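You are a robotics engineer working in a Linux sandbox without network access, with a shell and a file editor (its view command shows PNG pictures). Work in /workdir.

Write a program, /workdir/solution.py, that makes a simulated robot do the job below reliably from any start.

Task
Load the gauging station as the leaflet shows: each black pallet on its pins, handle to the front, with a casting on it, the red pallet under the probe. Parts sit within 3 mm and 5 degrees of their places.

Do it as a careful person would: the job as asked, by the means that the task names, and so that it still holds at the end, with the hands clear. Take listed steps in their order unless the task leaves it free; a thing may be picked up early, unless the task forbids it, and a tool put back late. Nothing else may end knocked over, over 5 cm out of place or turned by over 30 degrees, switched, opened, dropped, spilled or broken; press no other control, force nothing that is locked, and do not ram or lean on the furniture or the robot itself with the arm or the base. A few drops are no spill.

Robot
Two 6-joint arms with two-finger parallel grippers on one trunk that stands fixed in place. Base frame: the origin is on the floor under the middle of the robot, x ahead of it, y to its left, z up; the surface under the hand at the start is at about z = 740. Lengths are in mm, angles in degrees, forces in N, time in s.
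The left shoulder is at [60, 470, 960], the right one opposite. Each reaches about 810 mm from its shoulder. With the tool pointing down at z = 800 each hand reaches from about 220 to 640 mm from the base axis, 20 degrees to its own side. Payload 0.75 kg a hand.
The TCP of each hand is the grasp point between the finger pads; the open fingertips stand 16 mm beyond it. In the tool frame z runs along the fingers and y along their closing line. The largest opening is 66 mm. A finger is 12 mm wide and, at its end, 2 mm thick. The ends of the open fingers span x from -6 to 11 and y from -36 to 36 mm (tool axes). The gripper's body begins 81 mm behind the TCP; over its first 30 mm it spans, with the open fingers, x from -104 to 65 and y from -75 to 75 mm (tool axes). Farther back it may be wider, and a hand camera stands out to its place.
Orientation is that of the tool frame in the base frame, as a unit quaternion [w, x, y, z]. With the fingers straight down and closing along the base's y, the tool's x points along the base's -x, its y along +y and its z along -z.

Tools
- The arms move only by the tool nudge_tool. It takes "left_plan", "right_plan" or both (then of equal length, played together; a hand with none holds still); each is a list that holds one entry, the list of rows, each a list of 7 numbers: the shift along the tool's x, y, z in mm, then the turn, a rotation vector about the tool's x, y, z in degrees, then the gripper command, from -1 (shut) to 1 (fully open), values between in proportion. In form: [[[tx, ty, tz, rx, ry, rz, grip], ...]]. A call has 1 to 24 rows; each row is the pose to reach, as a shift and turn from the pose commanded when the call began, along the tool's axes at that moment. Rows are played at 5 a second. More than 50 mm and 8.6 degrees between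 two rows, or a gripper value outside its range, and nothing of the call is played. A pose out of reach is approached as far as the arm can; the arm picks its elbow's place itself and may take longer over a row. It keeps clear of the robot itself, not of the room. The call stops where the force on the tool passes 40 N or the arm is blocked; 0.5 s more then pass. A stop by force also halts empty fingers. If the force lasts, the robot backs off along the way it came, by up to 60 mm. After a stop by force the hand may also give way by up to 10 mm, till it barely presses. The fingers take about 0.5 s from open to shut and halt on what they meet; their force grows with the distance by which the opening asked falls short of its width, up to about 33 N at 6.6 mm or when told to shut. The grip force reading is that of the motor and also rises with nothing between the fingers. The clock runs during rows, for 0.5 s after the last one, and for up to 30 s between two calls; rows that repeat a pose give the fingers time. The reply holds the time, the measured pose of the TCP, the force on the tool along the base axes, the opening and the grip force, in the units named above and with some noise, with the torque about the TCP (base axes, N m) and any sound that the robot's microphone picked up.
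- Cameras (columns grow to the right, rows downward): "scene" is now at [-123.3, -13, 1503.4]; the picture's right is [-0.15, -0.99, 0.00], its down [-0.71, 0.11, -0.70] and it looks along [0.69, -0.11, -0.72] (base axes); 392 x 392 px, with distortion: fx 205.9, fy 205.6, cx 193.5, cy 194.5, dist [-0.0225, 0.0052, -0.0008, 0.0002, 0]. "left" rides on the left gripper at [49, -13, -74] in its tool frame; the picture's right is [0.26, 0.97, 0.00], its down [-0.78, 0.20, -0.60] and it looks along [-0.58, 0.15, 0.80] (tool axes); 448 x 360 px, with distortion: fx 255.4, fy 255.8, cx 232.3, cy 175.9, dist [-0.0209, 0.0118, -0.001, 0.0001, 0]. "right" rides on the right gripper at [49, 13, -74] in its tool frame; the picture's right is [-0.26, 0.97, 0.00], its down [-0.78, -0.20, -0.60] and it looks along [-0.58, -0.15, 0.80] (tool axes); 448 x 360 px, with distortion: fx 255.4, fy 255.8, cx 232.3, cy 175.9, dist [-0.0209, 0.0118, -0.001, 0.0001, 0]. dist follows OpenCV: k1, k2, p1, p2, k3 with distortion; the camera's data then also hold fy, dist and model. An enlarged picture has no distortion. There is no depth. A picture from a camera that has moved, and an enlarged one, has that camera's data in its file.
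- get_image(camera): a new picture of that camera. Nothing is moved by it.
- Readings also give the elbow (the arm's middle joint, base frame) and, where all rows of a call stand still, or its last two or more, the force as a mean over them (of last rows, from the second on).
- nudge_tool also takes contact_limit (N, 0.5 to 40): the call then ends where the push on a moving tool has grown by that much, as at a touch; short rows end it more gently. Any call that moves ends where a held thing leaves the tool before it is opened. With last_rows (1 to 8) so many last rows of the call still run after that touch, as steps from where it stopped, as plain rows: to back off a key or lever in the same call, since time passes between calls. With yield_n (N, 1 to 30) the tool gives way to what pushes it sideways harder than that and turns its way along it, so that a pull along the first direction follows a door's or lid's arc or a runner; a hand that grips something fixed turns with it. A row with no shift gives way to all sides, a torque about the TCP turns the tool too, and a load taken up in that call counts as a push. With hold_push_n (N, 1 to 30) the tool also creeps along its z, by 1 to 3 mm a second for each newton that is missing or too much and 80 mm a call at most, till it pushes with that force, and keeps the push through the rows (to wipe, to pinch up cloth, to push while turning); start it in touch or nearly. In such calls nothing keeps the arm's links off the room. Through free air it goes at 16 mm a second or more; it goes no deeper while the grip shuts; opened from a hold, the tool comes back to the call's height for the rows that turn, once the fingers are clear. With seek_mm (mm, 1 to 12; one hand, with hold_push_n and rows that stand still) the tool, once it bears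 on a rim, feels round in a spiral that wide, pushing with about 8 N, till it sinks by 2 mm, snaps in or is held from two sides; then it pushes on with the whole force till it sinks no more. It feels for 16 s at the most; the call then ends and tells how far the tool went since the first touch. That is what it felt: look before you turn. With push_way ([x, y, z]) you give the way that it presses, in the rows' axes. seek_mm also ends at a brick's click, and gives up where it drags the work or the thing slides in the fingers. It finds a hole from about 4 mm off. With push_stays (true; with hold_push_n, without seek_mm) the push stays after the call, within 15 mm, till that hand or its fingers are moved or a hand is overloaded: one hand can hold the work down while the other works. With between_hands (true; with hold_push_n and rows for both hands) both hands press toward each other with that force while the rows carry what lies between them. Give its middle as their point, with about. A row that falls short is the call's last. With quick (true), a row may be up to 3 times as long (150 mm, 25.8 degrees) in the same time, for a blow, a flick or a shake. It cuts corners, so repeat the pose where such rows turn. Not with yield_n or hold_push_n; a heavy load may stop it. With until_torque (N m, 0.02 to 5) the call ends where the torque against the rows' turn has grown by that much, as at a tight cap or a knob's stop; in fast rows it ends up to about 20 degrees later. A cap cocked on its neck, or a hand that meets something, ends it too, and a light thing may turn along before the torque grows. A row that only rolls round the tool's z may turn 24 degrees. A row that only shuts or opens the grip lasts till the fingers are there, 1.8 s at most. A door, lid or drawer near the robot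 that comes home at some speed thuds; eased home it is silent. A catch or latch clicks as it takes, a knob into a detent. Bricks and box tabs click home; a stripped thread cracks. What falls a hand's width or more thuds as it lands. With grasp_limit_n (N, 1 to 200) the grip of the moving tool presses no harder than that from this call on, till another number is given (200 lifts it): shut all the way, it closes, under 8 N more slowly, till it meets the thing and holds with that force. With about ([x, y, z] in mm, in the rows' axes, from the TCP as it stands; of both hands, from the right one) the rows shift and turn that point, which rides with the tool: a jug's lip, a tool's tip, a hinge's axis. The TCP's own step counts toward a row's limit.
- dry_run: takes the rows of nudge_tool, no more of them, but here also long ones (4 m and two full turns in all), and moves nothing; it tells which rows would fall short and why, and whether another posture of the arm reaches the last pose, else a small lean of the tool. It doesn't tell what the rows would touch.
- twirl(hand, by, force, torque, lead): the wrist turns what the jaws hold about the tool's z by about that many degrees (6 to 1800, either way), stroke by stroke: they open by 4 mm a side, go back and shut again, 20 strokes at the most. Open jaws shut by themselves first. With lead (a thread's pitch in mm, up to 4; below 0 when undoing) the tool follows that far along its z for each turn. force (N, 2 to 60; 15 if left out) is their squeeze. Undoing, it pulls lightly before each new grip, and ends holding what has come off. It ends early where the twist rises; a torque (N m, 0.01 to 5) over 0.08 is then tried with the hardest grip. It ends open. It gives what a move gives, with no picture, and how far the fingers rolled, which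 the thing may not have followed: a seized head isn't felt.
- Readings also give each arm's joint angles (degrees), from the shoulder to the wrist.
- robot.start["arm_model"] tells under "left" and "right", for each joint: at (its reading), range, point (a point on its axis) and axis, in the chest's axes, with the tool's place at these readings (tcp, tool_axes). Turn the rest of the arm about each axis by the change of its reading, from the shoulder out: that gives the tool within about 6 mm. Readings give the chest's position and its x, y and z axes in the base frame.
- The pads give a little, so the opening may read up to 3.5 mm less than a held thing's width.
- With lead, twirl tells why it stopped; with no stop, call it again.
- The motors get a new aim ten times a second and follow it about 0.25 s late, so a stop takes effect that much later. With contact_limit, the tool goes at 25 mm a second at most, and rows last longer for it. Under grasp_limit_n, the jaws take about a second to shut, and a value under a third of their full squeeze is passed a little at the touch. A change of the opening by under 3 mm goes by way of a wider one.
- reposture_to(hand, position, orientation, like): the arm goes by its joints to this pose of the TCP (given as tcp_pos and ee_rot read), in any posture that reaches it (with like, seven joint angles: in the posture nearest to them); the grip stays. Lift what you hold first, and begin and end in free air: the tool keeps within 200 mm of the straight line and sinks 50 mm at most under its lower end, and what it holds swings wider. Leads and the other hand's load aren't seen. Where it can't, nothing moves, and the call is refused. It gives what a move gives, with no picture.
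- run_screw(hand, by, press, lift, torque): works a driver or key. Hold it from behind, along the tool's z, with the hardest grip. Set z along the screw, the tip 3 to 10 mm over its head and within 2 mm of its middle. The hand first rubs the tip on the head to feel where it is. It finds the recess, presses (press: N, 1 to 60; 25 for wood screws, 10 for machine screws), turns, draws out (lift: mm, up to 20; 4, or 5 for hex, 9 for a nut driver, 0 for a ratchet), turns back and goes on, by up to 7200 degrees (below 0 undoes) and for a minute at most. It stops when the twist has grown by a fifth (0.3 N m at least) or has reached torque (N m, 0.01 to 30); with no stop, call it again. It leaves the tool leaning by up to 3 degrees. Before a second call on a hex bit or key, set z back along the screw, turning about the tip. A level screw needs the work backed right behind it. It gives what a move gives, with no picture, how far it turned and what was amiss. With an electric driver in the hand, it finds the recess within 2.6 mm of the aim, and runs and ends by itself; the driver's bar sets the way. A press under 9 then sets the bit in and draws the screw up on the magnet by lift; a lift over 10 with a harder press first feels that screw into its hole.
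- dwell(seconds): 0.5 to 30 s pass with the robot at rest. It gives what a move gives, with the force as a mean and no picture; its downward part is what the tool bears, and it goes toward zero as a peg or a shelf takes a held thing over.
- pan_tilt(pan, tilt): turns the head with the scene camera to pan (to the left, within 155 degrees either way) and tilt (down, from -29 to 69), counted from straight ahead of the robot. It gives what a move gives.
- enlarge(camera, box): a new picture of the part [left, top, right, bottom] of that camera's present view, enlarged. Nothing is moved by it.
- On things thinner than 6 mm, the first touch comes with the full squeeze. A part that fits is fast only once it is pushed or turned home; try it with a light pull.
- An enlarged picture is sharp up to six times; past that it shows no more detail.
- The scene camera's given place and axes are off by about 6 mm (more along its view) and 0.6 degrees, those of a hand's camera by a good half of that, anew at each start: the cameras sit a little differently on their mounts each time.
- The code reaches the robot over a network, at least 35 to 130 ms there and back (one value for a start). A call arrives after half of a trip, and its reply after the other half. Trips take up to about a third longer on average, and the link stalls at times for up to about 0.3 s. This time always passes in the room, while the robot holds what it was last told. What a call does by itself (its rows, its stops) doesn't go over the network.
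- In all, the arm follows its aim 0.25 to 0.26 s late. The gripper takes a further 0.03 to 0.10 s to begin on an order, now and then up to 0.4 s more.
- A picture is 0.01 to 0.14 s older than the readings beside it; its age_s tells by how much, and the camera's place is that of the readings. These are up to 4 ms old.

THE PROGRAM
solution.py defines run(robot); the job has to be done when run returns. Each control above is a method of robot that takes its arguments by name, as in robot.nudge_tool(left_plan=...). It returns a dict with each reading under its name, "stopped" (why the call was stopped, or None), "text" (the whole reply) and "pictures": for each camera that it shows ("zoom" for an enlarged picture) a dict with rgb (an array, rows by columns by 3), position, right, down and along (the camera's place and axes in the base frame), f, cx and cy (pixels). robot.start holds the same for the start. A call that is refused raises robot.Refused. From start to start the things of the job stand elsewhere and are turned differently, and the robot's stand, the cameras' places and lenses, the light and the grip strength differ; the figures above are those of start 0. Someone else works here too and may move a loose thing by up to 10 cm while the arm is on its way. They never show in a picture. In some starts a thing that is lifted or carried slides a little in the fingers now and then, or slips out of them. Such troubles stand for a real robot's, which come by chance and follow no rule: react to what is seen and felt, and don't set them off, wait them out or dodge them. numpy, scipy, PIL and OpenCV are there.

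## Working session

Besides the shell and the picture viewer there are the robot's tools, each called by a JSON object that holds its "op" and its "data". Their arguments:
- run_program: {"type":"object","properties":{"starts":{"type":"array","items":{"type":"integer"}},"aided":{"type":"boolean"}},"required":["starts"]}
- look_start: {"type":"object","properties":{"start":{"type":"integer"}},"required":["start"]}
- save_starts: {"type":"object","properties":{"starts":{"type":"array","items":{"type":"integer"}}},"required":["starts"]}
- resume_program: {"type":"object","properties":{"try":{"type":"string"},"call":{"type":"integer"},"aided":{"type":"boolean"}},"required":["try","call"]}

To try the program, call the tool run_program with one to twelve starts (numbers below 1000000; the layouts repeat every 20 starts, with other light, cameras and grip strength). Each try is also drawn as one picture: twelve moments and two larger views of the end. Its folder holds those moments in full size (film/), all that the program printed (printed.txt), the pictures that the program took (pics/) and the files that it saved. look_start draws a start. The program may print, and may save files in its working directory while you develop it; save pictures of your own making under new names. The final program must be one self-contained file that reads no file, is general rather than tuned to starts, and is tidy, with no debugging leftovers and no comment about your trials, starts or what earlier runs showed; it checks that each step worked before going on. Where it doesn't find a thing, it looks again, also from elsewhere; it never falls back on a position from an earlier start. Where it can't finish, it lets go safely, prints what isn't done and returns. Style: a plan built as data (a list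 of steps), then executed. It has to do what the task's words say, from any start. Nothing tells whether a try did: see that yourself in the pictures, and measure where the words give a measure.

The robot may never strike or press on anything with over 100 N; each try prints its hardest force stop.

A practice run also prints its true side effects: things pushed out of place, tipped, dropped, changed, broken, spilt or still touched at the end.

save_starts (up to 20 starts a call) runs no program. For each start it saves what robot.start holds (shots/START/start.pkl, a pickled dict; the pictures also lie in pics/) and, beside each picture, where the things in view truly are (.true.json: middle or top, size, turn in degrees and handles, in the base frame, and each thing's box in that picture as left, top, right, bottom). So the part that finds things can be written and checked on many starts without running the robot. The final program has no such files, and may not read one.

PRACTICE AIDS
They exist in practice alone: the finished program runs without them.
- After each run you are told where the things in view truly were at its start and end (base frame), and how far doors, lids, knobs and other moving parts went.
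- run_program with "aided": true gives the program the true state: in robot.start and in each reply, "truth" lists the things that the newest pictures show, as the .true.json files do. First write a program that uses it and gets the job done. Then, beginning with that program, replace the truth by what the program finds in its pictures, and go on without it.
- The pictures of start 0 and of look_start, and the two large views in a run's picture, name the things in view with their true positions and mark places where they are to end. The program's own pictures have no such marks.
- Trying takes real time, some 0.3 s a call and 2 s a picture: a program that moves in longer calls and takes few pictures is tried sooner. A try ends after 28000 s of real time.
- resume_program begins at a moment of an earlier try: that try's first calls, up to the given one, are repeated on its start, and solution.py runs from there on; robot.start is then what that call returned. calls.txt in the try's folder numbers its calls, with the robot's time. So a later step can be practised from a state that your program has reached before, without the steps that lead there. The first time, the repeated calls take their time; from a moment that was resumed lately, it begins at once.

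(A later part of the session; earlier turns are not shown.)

```bash
cd /workdir && cat src/a_base.py src/b_shapes.py
```

```text
import contextlib
import copy
import functools
import itertools
from dataclasses import dataclass

import cv2
import numpy as np
from scipy.spatial import ConvexHull
from scipy.spatial.transform import Rotation


class Trouble(Exception):
    """A move didn't work out; blame is a hand and its place, where another choice of them may help."""

    def __init__(self, text, *blame):
        super().__init__(text)
        self.blame = blame


class Stuck(Exception):
    """The job can't go on."""


# ---------------------------------------------------------------- poses (4 x 4, mm and degrees)

inv = np.linalg.inv
norm = np.linalg.norm


def turn(vector):
    """The rotation matrix of a rotation vector."""
    return cv2.Rodrigues(np.radians(np.asarray(vector, float)))[0]


def rotvec(matrix):
    return np.degrees(Rotation.from_matrix(matrix[:3, :3]).as_rotvec())


def frame(position=(0, 0, 0), axes=None):
    pose = np.eye(4)
    pose[:3, 3] = position
    if axes is not None:
        pose[:3, :3] = axes
    return pose


def level(x, y, z, yaw=0.0):
    return frame((x, y, z), turn((0, 0, yaw)))


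def shifted(pose, x=0.0, y=0.0, z=0.0):
    return frame((x, y, z)) @ pose


def apply(pose, points):
    return np.asarray(points, float) @ pose[:3, :3].T + pose[:3, 3]


def yaw_of(pose):
    return np.degrees(np.arctan2(pose[1, 0] - pose[0, 1], pose[0, 0] + pose[1, 1]))


def tilt_of(pose):
    return np.degrees(np.arccos(np.clip(pose[2, 2], -1, 1)))


def wrap(angle, period=360.0):
    return (angle + period / 2) % period - period / 2


def blend(first, second, share):
    axes = turn(share * rotvec(second[:3, :3] @ first[:3, :3].T)) @ first[:3, :3]
    return frame(first[:3, 3] + share * (second[:3, 3] - first[:3, 3]), axes)


def eased(count):
    """Shares of a way that begin and end slowly."""
    return (1 - np.cos(np.pi * np.arange(1, count + 1) / count)) / 2


def gap(first, second):
    """The distance and the angle between two poses."""
    return norm(first[:3, 3] - second[:3, 3]), norm(rotvec(first[:3, :3].T @ second[:3, :3]))


# ---------------------------------------------------------------- shapes of the things

# How the colour changes from the inside of an outline to its outside.
DARK = np.array([0.25, 0.5, 0.25])
BRIGHT = -DARK
RED = np.array([-0.6, 0.5, 0.1])
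BLUE = np.array([0.5, 0.2, -0.7])
EITHER = np.zeros(3)  # brighter or darker, as the metal happens to shine
# From where an outline is one: only where its side wall faces the camera, only where not, or only edge on.
NEAR, ALWAYS, FAR, EDGE_ON = 1, 0, -1, 2


def edge_rows(points, outward, colour, seen, along=None):
    """Edge samples, a row each: place, tangent, outward normal, colour step, from where it is seen."""
    count = len(points)
    along = np.cross([0, 0, 1.0], outward) if along is None else along
    columns = [np.broadcast_to(c, (count, 3)) for c in (points, along, outward, colour)]
    return np.column_stack(columns + [np.full(count, seen)])


def arc(x, y, z, radius, colour, seen=ALWAYS, count=10, start=0.0, span=360.0):
    angles = np.radians(start + span * (np.arange(count) + 0.5) / count)
    outward = np.column_stack([np.cos(angles), np.sin(angles), np.zeros(count)])
    return edge_rows([x, y, z] + radius * outward, outward, colour, seen)


def line(first, second, outward, colour, seen=ALWAYS, spacing=6.0):
    first, way = np.array(first, float), np.subtract(second, first)
    count = max(1, round(norm(way) / spacing))
    points = first + np.outer((np.arange(count) + 0.5) / count, way)
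    return edge_rows(points, np.array(outward, float), colour, seen, way / norm(way))


def outline(x0, x1, y0, y1, z, radius, colour, seen=ALWAYS, spacing=6.0):
    """A level rectangle with rounded corners."""
    a, b, c, d = x0 + radius, x1 - radius, y0 + radius, y1 - radius
    rows = [line((a, y0, z), (b, y0, z), (0, -1, 0), colour, seen, spacing),
            line((a, y1, z), (b, y1, z), (0, 1, 0), colour, seen, spacing),
            line((x0, c, z), (x0, d, z), (-1, 0, 0), colour, seen, spacing),
            line((x1, c, z), (x1, d, z), (1, 0, 0), colour, seen, spacing)]
    if radius > 4:
        for quarter, (x, y) in enumerate([(b, d), (a, d), (a, c), (b, c)]):
            rows.append(arc(x, y, z, radius, colour, seen, 2, 90 * quarter, 90))
    return np.vstack(rows)


def moved_edges(rows, pose):
    axes = pose[:3, :3].T
    return np.column_stack([apply(pose, rows[:, :3]), rows[:, 3:6] @ axes, rows[:, 6:9] @ axes, rows[:, 9:]])


def uprights(x, y, radius, z0, z1, colour, count, start=0, span=350):
    """The side of a standing round, which is an outline where it is seen edge on."""
    side = line((radius, 0, z0), (radius, 0, z1), (1, 0, 0), colour, EDGE_ON, (z1 - z0) / count)
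    return np.vstack([moved_edges(side, level(x, y, 0, yaw)) for yaw in range(start, start + span + 1, 10)])


def corners(x, y):
    return [(x, y), (-x, y), (-x, -y), (x, -y)]


def box(x0, x1, y0, y1, z0, z1):
    return np.array(list(itertools.product((x0, x1), (y0, y1), (z0, z1))), float)


def drum(x, y, radius, z0, z1, sides=12):
    angles = 2 * np.pi * np.arange(sides) / sides
    return np.array([(x + radius * np.cos(a), y + radius * np.sin(a), z) for a in angles for z in (z0, z1)])


class Shape:
    """A rigid thing: the edges that show in a picture, and the convex solids that it fills."""

    def __init__(self, edges=(), solids=(box(0, 0.1, 0, 0.1, 0, 0.1),)):
        self.edges = np.vstack(edges) if len(edges) else np.zeros((0, 13))
        self.hulls = [ConvexHull(solid) for solid in solids]
        planes = [np.unique(hull.equations.round(4), axis=0) for hull in self.hulls]
        self.planes = np.vstack(planes)
        self.firsts = np.cumsum([0] + [len(part) for part in planes[:-1]])
        vertices = np.vstack(solids)
        self.low, self.high = vertices.min(axis=0), vertices.max(axis=0)

    def skin(self):
        """Points spread over its surface."""
        points = []
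        for hull in self.hulls:
            for triangle in hull.points[hull.simplices]:
                count = 1 + int(norm(triangle - np.roll(triangle, 1, axis=0), axis=1).max() / 8)
                shares = [(a, b, count - a - b) for a in range(count + 1) for b in range(count + 1 - a)]
                points.append(np.array(shares) @ triangle / count)
        points = np.vstack([hull.points for hull in self.hulls] + points)
        return points[np.unique((points / 11).round(), axis=0, return_index=True)[1]]

    def heights(self, points):
        return points @ self.planes[:, :3].T + self.planes[:, 3]

    def hides(self, eye, points, margin):
        """Which points it hides from the eye when grown by margin; all in its own frame."""
        if not len(points):
            return np.zeros(0, bool)
        start, end = self.heights(points) - margin, self.heights(eye) - margin
        inward = start > end
        crossing = start / np.where(inward, start - end, np.minimum(start - end, -1e-9))
        enter = np.maximum.reduceat(np.where(inward, crossing, 0), self.firsts, axis=1)
        leave = np.minimum.reduceat(np.where(inward, 1, crossing), self.firsts, axis=1)
        return (np.maximum(enter, 0) < np.minimum(leave, 1)).any(axis=1)

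    def distance(self, points, limit):
        """How near the points, given in its own frame, come to it; limit at the most."""
        near = points[((points > self.low - limit) & (points < self.high + limit)).all(axis=1)]
        if not len(near):
            return limit
        return min(limit, np.maximum.reduceat(self.heights(near), self.firsts, axis=1).min())


PIN_SPACING, PIN_HEIGHT = 28.0, 7.0  # a pin from the middle of its nest, and over its plate
TABLE_Z, TRAY_FLOOR = 740.0, 4.0
STORE_TOP, GAUGE_TOP, GAUGE_Y = 62.0, 20.0, -245.0
BOSS_TOP, SPIGOT_TOP = 22.0, 34.0
NESTS = [level(0, y, STORE_TOP) for y in (100, 0, -100)] + [level(0, GAUGE_Y, GAUGE_TOP, 90)]


def pallet_shape(red):
    """Origin under the middle of the body; the handle points along -x."""
    body, fitting, bevel = (RED, -RED, 16) if red else (DARK, BRIGHT, 15.3)
    edges = [outline(-49.85, 49.85, -39.85, 39.85, bevel, 8, body, FAR), outline(-49.9, 49.9, -39.9, 39.9, 0.8, 8, body, NEAR)]
    edges += [uprights(x, y, 7.8, 2, 14, body, 3, 90 * quarter, 90) for quarter, (x, y) in enumerate(corners(42, 32))]
    edges += [arc(x, 0, 15.9, 6.2 if red else 6.7, -RED if red else DARK, count=14) for x in (-PIN_SPACING, PIN_SPACING)]
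    edges += [arc(x, y, 16.3, 2.5, fitting, count=6) for x, y in corners(41, 31)]
    edges += [arc(x, 0, 30, 3.3, DARK, count=8) for x in (-60, -85)]
    edges += [line((-97.5, -11, 28.6), (-97.5, 11, 28.6), (-1, 0, 0), RED, FAR),
              line((-40.1, -11, 28.9), (-40.1, 11, 28.9), (1, 0, 0), fitting, FAR),
              line((-40.9, -11, 29.1), (-40.9, 11, 29.1), (1, 0, 0), BRIGHT, NEAR)]
    for side in (-1, 1):
        edges += [line((-94, 14.75 * side, 28.1), (-68, 14.75 * side, 28.1), (0, side, 0), DARK, FAR),
                  line((-94, 13.9 * side, 29), (-50, 13.9 * side, 29), (0, side, 0), BRIGHT, NEAR),
                  line((-94, 14.5 * side, 5.7), (-56, 14.5 * side, 5.7), (0, side, 0), DARK, NEAR),
                  uprights(-95.6, 12.7 * side, 1.85, 8, 28, DARK, 4, 135 - 45 * side, 90)]
    if red:
        edges += [arc(0, 0, 38.1, 19.75, EITHER, FAR, count=16), arc(0, 0, 37.6, 19.8, BRIGHT, NEAR, count=24),
                  arc(0, 0, 38.3, 9.6, EITHER, count=16)]
        top = drum(0, 0, 20, BOSS_TOP, 38)
    else:
        edges += [arc(0, 0, 31.9, 8.55, BRIGHT, NEAR, count=16), arc(0, 0, 34, 6.5, BRIGHT, FAR, count=12),
                  arc(0, 0, 20.9, 17.4, BRIGHT, NEAR, count=20), arc(0, 0, 16.3, 17.8, DARK, NEAR, count=20)]
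        top = drum(0, 0, 8.5, BOSS_TOP, SPIGOT_TOP)
    plate = np.vstack([drum(x, y, 8, 0, 16) for x, y in corners(42, 32)])
    return Shape(edges, [plate, box(-97.6, -40.2, -14.7, 14.7, 6, 29.8), drum(0, 0, 17.5, 16, BOSS_TOP), top])


def station_shape():
    """Origin on the table under the middle nest of the store; the nests lie along y."""
    nest = [arc(x, y, 0.2, 2.6, DARK, count=8) for x, y in corners(45, 27)]
    for x in (-PIN_SPACING, PIN_SPACING):
        nest += [arc(x, 0, 4.45, 5.8, BRIGHT, NEAR, count=12), arc(x, 0, 0.1, 5.9, DARK, NEAR, count=12)]
    nest += [outline(-54.4, 54.4, -35.5, 35.5, -0.4, 2, BRIGHT, NEAR, 12)]
    edges = [moved_edges(np.vstack(nest), place) for place in NESTS]
    edges += [moved_edges(outline(-54.4, 54.4, -35.5, 35.5, 0, 2, BRIGHT, FAR, 12), place) for place in NESTS[:3]]
    edges += [arc(x, y, 13.6, 4.4, DARK, count=8) for x in (-70, 70) for y in (-300, 140)]
    edges += [outline(-81.7, 81.7, -319.5, 164, 11.4, 2, RED * [1, 1, -1], FAR, 20),
              outline(-81.7, 81.7, -319.7, 164, 12, 2, BRIGHT, NEAR, 30)]
    edges += [uprights(x, GAUGE_Y, 10.4, 24, 132, DARK, 6) for x in (-65, 65)]
    solids = [box(-82, 82, -320, 164, 0, 12), box(-78, 78, GAUGE_Y - 13, GAUGE_Y + 13, 138, 165)]
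    solids += [apply(place, box(-54.5, 54.5, -35.5, 35.5, -7, 0)) for place in NESTS]
    solids += [box(x - 10, x + 10, -155, 155, 12, 56) for x in (-44, 44)]
    solids += [drum(x, GAUGE_Y, radius, 12, top, 8) for x in (-65, 65) for radius, top in ((11, 140), (15, 20))]
    solids += [drum(0, GAUGE_Y, radius, low, top, 6) for radius, low, top in ((3, 90, 120), (9, 112, 140), (13, 165, 188))]
    return Shape(edges, solids)


LUG_PITCH = 60


def casting_shape(close):
    """Origin under the middle of the bore; a lug points along x. From close by, its shine depends on the view."""
    bright, dark = (EITHER, EITHER) if close else (BRIGHT, DARK)
    between_lugs = np.arange(1, 37) % 6 != 0
    edges = [arc(0, 0, 20, 26.53, bright, count=36, start=5)[between_lugs], arc(0, 0, 20, 20.97, dark, count=36),
             arc(0, 0, 10, 14.05, bright, count=24), arc(0, 0, 10, 9.55, dark, count=18)]
    if close:
        edges += [arc(0, 0, 1.7, 23.95, EITHER, NEAR, count=36), arc(0, 0, 15, 27, EITHER, NEAR, 36, 5)[between_lugs]]
    lug = arc(26.83, 0, 19.8, 2.6, bright, count=4, start=-80, span=160)
    edges += [moved_edges(lug, level(0, 0, 0, yaw)) for yaw in range(0, 360, LUG_PITCH)]
    wall = [(x, y, z) for x, z in ((20, 0), (23.2, 0), (26.4, 20), (20, 20)) for y in (-5.3, 5.3)]
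    return Shape(edges, [apply(level(0, 0, 0, yaw), wall) for yaw in range(0, 360, 24)] + [drum(0, 0, 23.2, 0, 3)])


def tray_shape():
    wall = [(0, 14), (3.5, 14), (8, 3), (5, 0)]  # how far inside the outline, and how high
    rims = [[(side * (50 - inset), end * (150 - inset), z) for inset, z in wall for side in sides for end in ends]
            for sides, ends in (([1], [-1, 1]), ([-1], [-1, 1]), ([-1, 1], [1]), ([-1, 1], [-1]))]
    return Shape([outline(-50, 50, -150, 150, 12.5, 10, BLUE, spacing=12)], rims)


def leaflet_shape():
    """Origin under the middle of its front edge; it leans back along x."""
    edges = [line((0, -210, 1), (0, 210, 1), (-1, 0, 0), BRIGHT, spacing=12),
             line((144, -210, 265), (144, 210, 265), (0, 0, 1), BRIGHT, spacing=24)]
    edges += [line((0, y, 1), (144, y, 265), (0, y / 210, 0), BRIGHT, spacing=12) for y in (-210, 210)]
    return Shape(edges, [[(x, y, z) for x, z in ((0, 0), (144, 265), (193, 0)) for y in (-210, 210)]])


@functools.lru_cache(maxsize=None)
def fingers_shape(width):
    """Both fingers with their carriages, in the tool's frame."""
    tip = [(-2, 0, 15.4), (7.4, 0, 15.4), (-2, 2.1, 15.4), (7.4, 2.1, 15.4)]
    blade = np.array(tip + [(-24.6, 5.9, -51), (-22, 27.5, -45), (19.8, 5.3, -45), (19.8, 27.5, -45)])
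    edges, solids = [], []
    for side in (-1, 1):
        def place(points):
            return (np.array(points) + [0, width / 2, 0]) * [1, side, 1]
        solids += [place(blade), place(box(-24, 25, 5, 28, -72, -45))]
        edges += [line(*place([tip[0], (-14, 3.1, -20)]), (-1, 0, 0), DARK, spacing=3),
                  line(*place([(-1, 0, 15.4), (6.4, 0, 15.4)]), (0, 0, 1), DARK, spacing=1),
                  line(*place([tip[3], (13.7, 14.9, -15)]), (1, side / 2, 0), DARK, spacing=3)]
    return Shape(edges, solids)


SHAPES = {"black": pallet_shape(False), "red": pallet_shape(True), "casting": casting_shape(False),
          "station": station_shape(), "tray": tray_shape(), "leaflet": leaflet_shape()}
CLOSE_SHAPES = dict(SHAPES, casting=casting_shape(True))
LUG_RING = Shape([arc(0, 0, 19.5, 28, BRIGHT, count=180)], [drum(0, 0, 26.4, 0, 20, 24)])
GRIPPER = Shape(solids=[box(-24, 24, -75, 75, -100, -72), box(-34, 24, -24, 24, -132, -72), box(24, 65, -24, 24, -92, -69),
                        [(x, y, z) for x, z in ((-97, -98), (-110, -122), (-68, -140), (-34, -110)) for y in (-23, 23)],
                        drum(0, 0, 38, -228, -130, 8)])
LINK = Shape(solids=[drum(0, 0, 42, 0, 305, 8)])
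PLATFORM = Shape(solids=[box(-300, 176, -700, 700, 600, 832)]
                 + [drum(60, y, radius, 832, top) for y in (-470, 470) for radius, top in ((100, 945), (75, 1020))])
PLATFORM_EDGE = line((179, -380, 832), (179, 380, 832), (1, 0, 0), DARK, spacing=10)


@dataclass(eq=False)
class Thing:
    """A shape at a pose in the room."""
    kind: str
    pose: np.ndarray
    shape: Shape = None

    def __post_init__(self):
        self.shape = self.shape or SHAPES[self.kind]

    @property
    def points(self):
        return apply(self.pose, self.shape.skin)

    def moved(self, shift):
        return Thing(self.kind, shifted(self.pose, *shift), self.shape)


def nearest(points, things, limit):
    """How near the points come to the things; limit at the most."""
    low, high = points.min(axis=0), points.max(axis=0)
    middle, radius = (low + high) / 2, norm(high - low) / 2
    for thing in things:
        back = inv(thing.pose)
        centre = apply(back, middle)
        if norm(centre - np.clip(centre, thing.shape.low, thing.shape.high)) < radius + limit:
            limit = min(limit, thing.shape.distance(apply(back, points), max(limit, 1)))
    return limit


def apart(thing, things, limit):
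    """How near a thing comes to the table and to others, their thin parts included."""
    points = thing.points
    return min([points[:, 2].min() - TABLE_Z, nearest(points, things, limit)]
               + [nearest(other.points, [thing], limit) for other in things])


def fall(thing, things):
    """How far a thing would sink before it meets something."""
    return next(depth for depth in itertools.count(0, 3) if apart(thing.moved((0, 0, -depth)), things, 2) < 2)
```

```bash
cd /workdir && cat src/c_vision.py src/d_arm.py
```

```text
# ---------------------------------------------------------------- fitting shapes to pictures

class View:
    """A picture with its camera."""

    def __init__(self, picture):
        self.rgb = np.ascontiguousarray(picture["rgb"], np.float32)
        self.size = np.array(self.rgb.shape[1::-1])
        self.f = np.array([picture["f"], picture.get("fy", picture["f"])], float)
        self.centre = np.array([picture["cx"], picture["cy"]], float)
        self.dist = np.array(picture.get("dist", np.zeros(5)), float)
        axes = np.column_stack([picture[key] for key in ("right", "down", "along")])
        self.pose = frame(picture["position"], Rotation.from_matrix(axes).as_matrix())
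        self.blurs = {}

    def matrix(self):
        return np.array([[self.f[0], 0, self.centre[0]], [0, self.f[1], self.centre[1]], [0, 0, 1]])

    def pixels(self, points):
        """Where points, given in the camera's frame, show."""
        xy = points[..., :2] / np.maximum(points[..., 2:], 1.0)
        if self.dist.any():
            k1, k2, p1, p2, k3 = self.dist
            x, y = xy[..., 0], xy[..., 1]
            r = np.minimum(x * x + y * y, 4.0)
            gain = 1 + r * (k1 + r * (k2 + r * k3))
            xy = np.stack([x * gain + 2 * p1 * x * y + p2 * (r + 2 * x * x),
                           y * gain + p1 * (r + 2 * y * y) + 2 * p2 * x * y], axis=-1)
        return xy * self.f + self.centre

    def shows(self, pixels, border=3):
        return ((pixels > border) & (pixels < self.size - 1 - border)).all(axis=-1)

    def colours(self, pixels, blur):
        if blur not in self.blurs:
            self.blurs[blur] = cv2.GaussianBlur(self.rgb, (0, 0), blur)
        pixels = pixels.astype(np.float32)
        return cv2.remap(self.blurs[blur], pixels[..., 0], pixels[..., 1], cv2.INTER_LINEAR,
                         borderMode=cv2.BORDER_REPLICATE)


def mosaic(pictures, f, low, high):
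    """Pictures from one place as one view, later ones on top; it spans the slopes from low to high."""
    width, height = (f * (high - low)).astype(int)
    whole = View(dict(pictures[0], rgb=np.zeros((height, width, 3)), f=f, fy=f, cx=-f * low[0], cy=-f * low[1],
                      dist=np.zeros(5)))
    for view in map(View, pictures):
        pixels, _ = cv2.initUndistortRectifyMap(view.matrix(), view.dist, None, whole.matrix(), (width, height), cv2.CV_32FC2)
        inside = cv2.inRange(pixels, (0, 0), tuple(view.size - 1.0))
        cv2.copyTo(cv2.remap(view.rgb, pixels, None, cv2.INTER_CUBIC, borderMode=cv2.BORDER_REPLICATE), inside, whole.rgb)
    return whole


def visible_edges(shape, pose, screens):
    """The edges of a shape that the camera can see; screens are (shape, pose, margin), all in its frame."""
    edges = shape.edges
    eye = inv(pose)[:3, 3]
    sight = eye - edges[:, :3]
    sight /= norm(sight, axis=1, keepdims=True)
    facing = (sight * edges[:, 6:9]).sum(axis=1)
    keep = np.select([edges[:, 12] == seen for seen in (NEAR, FAR, EDGE_ON)],
                     [facing > 0.12, facing < 0.02, np.abs(facing) < 0.1], True)
    keep &= (np.abs(sight[:, 2]) > 0.1) & (np.abs((sight * edges[:, 3:6]).sum(axis=1)) < 0.97)
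    keep[keep] = ~shape.hides(eye, edges[keep, :3], -0.8)
    lifted = edges[:, :3] + 7 * sight  # off whatever it stands on
    for other, other_pose, margin in screens:
        back = inv(other_pose)
        keep[keep] = ~other.hides(back[:3, 3], apply(back @ pose, lifted[keep]), margin)
    return edges[keep]


def edge_image(view, edges, pose):
    """The edges that fall in the picture, with their pixels and their outward normals there."""
    points = apply(pose, edges[:, :3])
    pixels = view.pixels(points)
    keep = view.shows(pixels) & (points[:, 2] > 20)
    edges, points, pixels = edges[keep], points[keep], pixels[keep]
    along, outward = (view.pixels(points + 0.2 * edges[:, k:k + 3] @ pose[:3, :3].T) - pixels for k in (3, 6))
    normals = along[:, ::-1] * [1, -1] / (norm(along, axis=1, keepdims=True) + 1e-9)
    return edges, pixels, normals * np.sign((normals * outward).sum(axis=1, keepdims=True))


def step_size(change, colour):
    """A change of colour, as far as it is the expected one."""
    return np.where(colour.any(axis=-1), (change * colour).sum(axis=-1), np.abs(change @ DARK))


def edge_strength(before, after, colour):
    """The colour step between two pixels, against their brightness."""
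    return step_size(after - before, colour) / ((after + before).mean(axis=-1) / 2 + 40)


def search(view, shape, guesses, screens, reach, blur=2.0, taken=()):
    """Slide each guess over the picture by up to reach pixels, but not onto a taken place; the best (score, pose) first."""
    steps = np.arange(-int(reach / blur), int(reach / blur) + 1) * blur
    shifts = np.stack(np.meshgrid(steps, steps), axis=-1).reshape(-1, 2)
    shifts = shifts[norm(shifts, axis=1) <= reach]
    results = []
    for guess in guesses:
        edges, pixels, normals = edge_image(view, visible_edges(shape, guess, screens), guess)
        if len(edges) < 12:
            continue
        weight = min(len(edges), 120)  # a few edges match anywhere
        every = slice(None, None, 1 + len(edges) // (200 if len(guesses) < 60 else 100))
        edges, spots, half = edges[every], pixels[every] + shifts[:, None], normals[every] * blur
        strength = edge_strength(view.colours(spots - half, blur), view.colours(spots + half, blur), edges[:, 9:12])
        scores = np.tanh(strength / 0.12).mean(axis=1)
        for place in taken:
            scores[norm(view.pixels(guess[:3, 3]) + shifts - view.pixels(place), axis=1) < 10] = -1
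        middle = pixels.mean(axis=0) - view.centre
        old, new = (np.append(p / view.f, 1) for p in (middle, middle + shifts[scores.argmax()]))
        axis = np.cross(old, new) / (norm(old) * norm(new))
        results.append((weight * scores.max(), frame(axes=turn(np.degrees(axis))) @ guess))
    return sorted(results, key=lambda result: -result[0])


def nearest_steps(view, edges, pixels, normals, reach):
    """How far along each normal the fitting colour step lies, and how strong it is."""
    pitch = max(0.5, reach / 8)
    steps = pitch * np.arange(-int(reach / pitch) - 2, int(reach / pitch) + 3)
    spots = pixels[:, None] + steps[:, None] * normals[:, None]
    side = (normals[:, ::-1] * [1, -1])[:, None]
    profile = sum(view.colours(spots + k * side, 0.8 if reach < 6 else 1.4) for k in (-1, 0, 1)) / 3
    rise = step_size(profile[:, 2:] - profile[:, :-2], edges[:, None, 9:12])
    rise /= 2 * pitch * (profile.mean(axis=(1, 2))[:, None] + 40)
    middle, steps = rise[:, 1:-1], steps[2:-2]
    peak = (middle >= rise[:, :-2]) & (middle > rise[:, 2:]) & (middle > 0)
    best = (np.sqrt(np.abs(middle)) * peak * np.exp(-0.7 * (steps / reach) ** 2)).argmax(axis=1)
    rows = np.arange(len(best))
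    before, top, after = (rise[rows, best + k] for k in (0, 1, 2))
    fine = 0.5 * (before - after) / np.minimum(before - 2 * top + after, -1e-9)
    return steps[best] + pitch * np.clip(fine, -0.5, 0.5), top * peak[rows, best]


@dataclass
class Fit:
    pose: np.ndarray
    share: float = 0.0  # of the edges that should show, those that do
    count: int = 0

    @property
    def merit(self):
        return self.share ** 3 * self.count


def fit(views, shape, pose, screens=(), prior=None, slack=(30, 30, 30, 20, 20, 20), reaches=(8, 5, 3, 2, 2)):
    """Fit a shape's pose in the camera's frame to pictures from one place.

    It is drawn toward prior, the less the greater the slack of each shift and turn in its own axes."""
    prior = pose if prior is None else prior
    pull = np.diag(1 / np.square(np.array(slack, float)))
    result = Fit(pose)
    for reach in reaches:
        visible = visible_edges(shape, pose, screens)
        rows, misses, weights = [], [], []
        for view in views:
            edges, pixels, normals = edge_image(view, visible, pose)
            if not len(edges):
                continue
            miss, strength = nearest_steps(view, edges, pixels, normals, reach)
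            points = apply(pose, edges[:, :3])
            push = normals * view.f / points[:, 2:]
            push = np.column_stack([push, -(push * points[:, :2]).sum(axis=1) / points[:, 2]]) @ pose[:3, :3]
            rows.append(np.hstack([push, np.radians(np.cross(edges[:, :3], push))]))
            misses.append(miss)
            weights.append(np.clip((strength - 0.005) / 0.03, 0, 1))
        if sum(map(len, rows)) < 12:
            return Fit(pose)
        rows, misses, weights = np.vstack(rows), np.concatenate(misses), np.concatenate(weights)
        to_prior = inv(pose) @ prior
        to_prior = np.concatenate([to_prior[:3, 3], rotvec(to_prior)])
        step = np.zeros(6)
        for width in reach * np.array([1.0, 0.6, 0.4, 0.35]):
            trust = weights / (1 + ((misses - rows @ step) / width) ** 2) ** 2 / max(0.7, reach / 4) ** 2
            normal = rows.T @ (rows * trust[:, None]) + pull
            step = np.linalg.solve(normal, rows.T @ (trust * misses) + pull @ to_prior)
        pose = pose @ frame(step[:3], turn(step[3:]))
        found = (weights > 0.1) & (np.abs(misses - rows @ step) < 1.3)
        result = Fit(pose, found.mean(), int(found.sum()))
    return result


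def screens_of(things, camera):
    """What may stand in the way of a camera at that pose, in its frame."""
    back = inv(camera)
    return [(thing.shape, back @ thing.pose, 2) for thing in things] + [(PLATFORM, back, 4)]


def outlines(things, others, camera):
    """The edges of things that show past each other and past the others, in the room's frame."""
    rows = []
    for thing in things:
        screens = screens_of([other for other in things + others if other is not thing], camera)
        shape = CLOSE_SHAPES.get(thing.kind, thing.shape)
        rows.append(moved_edges(visible_edges(shape, inv(camera) @ thing.pose, screens), thing.pose))
    rows = np.vstack(rows)
    rows[:, 12] = ALWAYS
    return rows

# ---------------------------------------------------------------- the arms

UPPER_ARM, FOREARM, WRIST_TO_TCP = np.array([59.55, 0, 300]), 300.0, 199.7
# Waist, shoulder, elbow and three wrist joints; clear of their ends and of the stretched elbow and wrist.
JOINT_RANGE = np.array([(-150, 150), (-95, 64), (32, 165), (-120, 120), (14, 120), (-167, 167)])
STRETCHED = 25.0  # an elbow that is bent less than this can't be steered finely
# Friction: how far each joint rests from its command after rising, and after falling.
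JOINT_LAG = np.array([(-0.13, 0.25, -0.2, -0.15, -0.15, -0.1), (0.13, 2.9, 0.65, 0.1, 0.1, 0.15)])
# Under a black pallet's weight: degrees of sag, and of more friction, for each mm that a degree of the joint lifts it.
JOINT_SAG, LOAD_FRICTION = np.array([0, 0.077, 0.057, 0.27, 0.08, 1.3]), np.array([0, 0.03, 0.017, 0, 0, 0])
LAG_DOUBT = np.kron([[1, 0.4], [0.4, 1]], np.diag([0.04, 0.4, 0.2, 0.1, 0.1, 0.1]) ** 2)
FULL_OPENING = 66.0


def tool(yaw, tilt=0.0):
    """Tool axes with the fingers down, leaning by tilt toward the heading yaw."""
    return turn((0, 0, yaw)) @ turn((0, -tilt, 0)) @ np.diag([-1.0, 1, -1])


def quaternion(pose):
    return np.roll(Rotation.from_matrix(pose[:3, :3]).as_quat(), 1).tolist()


class Arm:
    """An arm with its gripper. Its poses are those that its motors read."""

    def __init__(self, robot, name):
        self.robot, self.name = robot, name
        self.side = 1 if name == "left" else -1
        self.shoulder = np.array([60.0, 470.0 * self.side, 960.0])
        self.lag, self.doubt = JOINT_LAG.copy(), LAG_DOUBT.copy()
        self.opening = FULL_OPENING
        self.weight, self.weight_at = 0.0, np.zeros(3)  # what it carries, and where in the tool's frame
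        self.read(robot.start)
        self.aim = self.pose

    def read(self, reply):
        axes = Rotation.from_quat(np.roll(reply[self.name + "_ee_rot"], -1)).as_matrix()
        self.pose = frame(reply[self.name + "_tcp_pos"], axes)
        self.width = reply[self.name + "_width"]

    def joints(self, pose):
        """The joint angles that give a pose, or each of many; the elbow is stretched where it is too far."""
        x, y, z = np.moveaxis(pose[..., :3, 3] - WRIST_TO_TCP * pose[..., :3, 2] - self.shoulder, -1, 0)
        upper, offset = norm(UPPER_ARM), np.arctan2(UPPER_ARM[0], UPPER_ARM[2])
        bend = np.arccos(np.clip((x * x + y * y + z * z - upper ** 2 - FOREARM ** 2) / (2 * upper * FOREARM), -1, 1))
        lean = np.arctan2(np.hypot(x, y), z) - np.arctan2(FOREARM * np.sin(bend), upper + FOREARM * np.cos(bend))
        waist, pitch = np.arctan2(y, x), lean + bend
        xs, ys, zs = (np.moveaxis(pose[..., row, :3], -1, 0) for row in range(3))
        ahead, side = np.cos(waist) * xs + np.sin(waist) * ys, np.cos(waist) * ys - np.sin(waist) * xs
        down, along = np.cos(pitch) * ahead - np.sin(pitch) * zs, np.sin(pitch) * ahead + np.cos(pitch) * zs
        return np.degrees(np.stack([waist, lean - offset, bend + offset, np.arctan2(side[2], down[2]),
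                                    np.arccos(np.clip(along[2], -1, 1)), np.arctan2(along[1], -along[0])], axis=-1))

    def links(self, joints):
        """The elbow's place, the wrist's place and the tool's pose at these joint angles."""
        axes = turn((0, 0, joints[0])) @ turn((0, joints[1], 0))
        elbow = self.shoulder + axes @ UPPER_ARM
        axes = axes @ turn((0, joints[2], 0))
        wrist = elbow + FOREARM * axes[:, 2]
        axes = axes @ turn((0, 0, joints[3])) @ turn((0, joints[4], 0)) @ turn((0, 0, joints[5]))
        return elbow, wrist, frame(wrist + WRIST_TO_TCP * axes[:, 2], axes)

    def pose_at(self, joints):
        return self.links(joints)[2]

    def play(self, aims, **options):
        """Command these poses, a row each or more; false if the robot stopped on the way."""
        rows = []
        for last, aim in zip([self.aim] + aims, aims):
            distance, angle = gap(last, aim)
            count = 1 + int(max(distance / 46, angle / 7.6))
            rows += [blend(last, aim, (k + 1) / count) for k in range(count)]
        grip = float(np.clip(2 * self.opening / FULL_OPENING - 1, -1, 1))
        while rows:
            count = len(list(itertools.takewhile(lambda row: gap(self.aim, row)[1] < 120, rows[:24])))
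            steps = [inv(self.aim) @ row for row in rows[:count]]
            plan = [[*step[:3, 3].tolist(), *rotvec(step).tolist(), grip] for step in steps]
            reply = self.robot.nudge_tool(**{self.name + "_plan": [plan]}, **options)
            self.read(reply)
            if reply["stopped"] or "as far as the arm can" in reply["text"]:
                print(f"The {self.name} arm was stopped: {reply['stopped'] or 'out of reach'}")
                self.aim = self.pose
                return False
            self.aim, rows = rows[count - 1], rows[count:]
        return True

    def reach_share(self, joints):
        """The shoulder's lag grows with the reach."""
        reach = norm(self.pose_at(joints)[:2, 3] - self.shoulder[:2])
        return np.array([1, (reach + 80) / 680, 1, 1, 1, 1])

    def sag(self, joints, way):
        """What the carried weight adds to the lag of joints that move this way."""
        if not self.weight:
            return np.zeros(6)
        height, *others = (apply(self.pose_at(joints + step), self.weight_at)[2] for step in (0, *np.eye(6)))
        lifts = self.weight * (np.array(others) - height)
        return -JOINT_SAG * lifts - LOAD_FRICTION * np.abs(lifts) * way

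    def follow(self, path, free=True, **options):
        """Lead the tool along a path, each joint commanded ahead by its lag.

        At the end the commands ease off, so that the joints don't creep. In free air the lag is learnt."""
        start = at = self.joints(self.pose)
        way, aims = np.zeros(6), []
        for pose in path:
            step = self.joints(pose) - at
            step[np.abs(step) < 0.04] = 0
            at, way = at + step, np.where(step != 0, np.sign(step), way)
            lag = self.lag * self.reach_share(at)
            command = at - lag.mean(axis=0) + way * (lag[1] - lag[0]) / 2 - self.sag(at, way)
            aims.append(self.pose_at(command))
        done = self.play(aims + [aims[-1]] * 3 + [self.pose_at(at - lag.mean(axis=0) - self.sag(at, 0))], **options)
        self.doubt += LAG_DOUBT * min(1, 0.005 + np.abs(at - start).max() / 100)
        if done and free:
            self.learn(command + self.sag(at, way), way)
        return done

    def learn(self, command, way):
        """A Kalman step: where the joints have come to rest tells their lag."""
        joints = self.joints(self.pose)
        nudged = [inv(self.pose) @ self.pose_at(joints + step) for step in np.eye(6)]
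        slack = inv(np.transpose([[*pose[:3, 3], *rotvec(pose)] for pose in nudged])) * 0.35
        picks = np.hstack([np.diag((way * side > 0) * self.reach_share(joints)) for side in (1, -1)])
        noise = slack @ slack.T + np.diag(np.where(way != 0, 0.04 ** 2, 100))
        gain = self.doubt @ picks.T @ inv(picks @ self.doubt @ picks.T + noise)
        self.lag += (gain @ (joints - command - picks @ self.lag.ravel())).reshape(2, 6)
        self.doubt -= gain @ picks @ self.doubt

    def go(self, pose, pace=25.0, **options):
        """Straight to a pose, at about pace mm a row and slower toward the ends."""
        distance, angle = gap(self.pose, pose)
        count = 1 + int(1.5 * max(distance / pace, angle / 5))
        return self.follow([blend(self.pose, pose, share) for share in eased(count)], **options)

    def can_reach(self, pose):
        step = inv(self.aim) @ pose
        plan = [[*step[:3, 3].tolist(), *rotvec(step).tolist(), 1]]
        return "fall short" not in self.robot.dry_run(**{self.name + "_plan": [plan]})["text"]

    def grip(self, opening):
        self.opening = opening
        self.play([self.aim] * 8)

    def reposture(self, pose):
        """Go to a nearby pose in free air, which also makes the commanded pose known exactly."""
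        joints = self.joints(pose) * [-self.side, 1, 1, -self.side, 1, -self.side]
        try:
            self.read(self.robot.reposture_to(hand=self.name, position=pose[:3, 3].tolist(), orientation=quaternion(pose),
                                              like=np.insert(joints, 2, 0).tolist()))
            self.aim = pose
        except self.robot.Refused as refusal:
            print(f"The {self.name} arm stays as it is: {refusal}")
```

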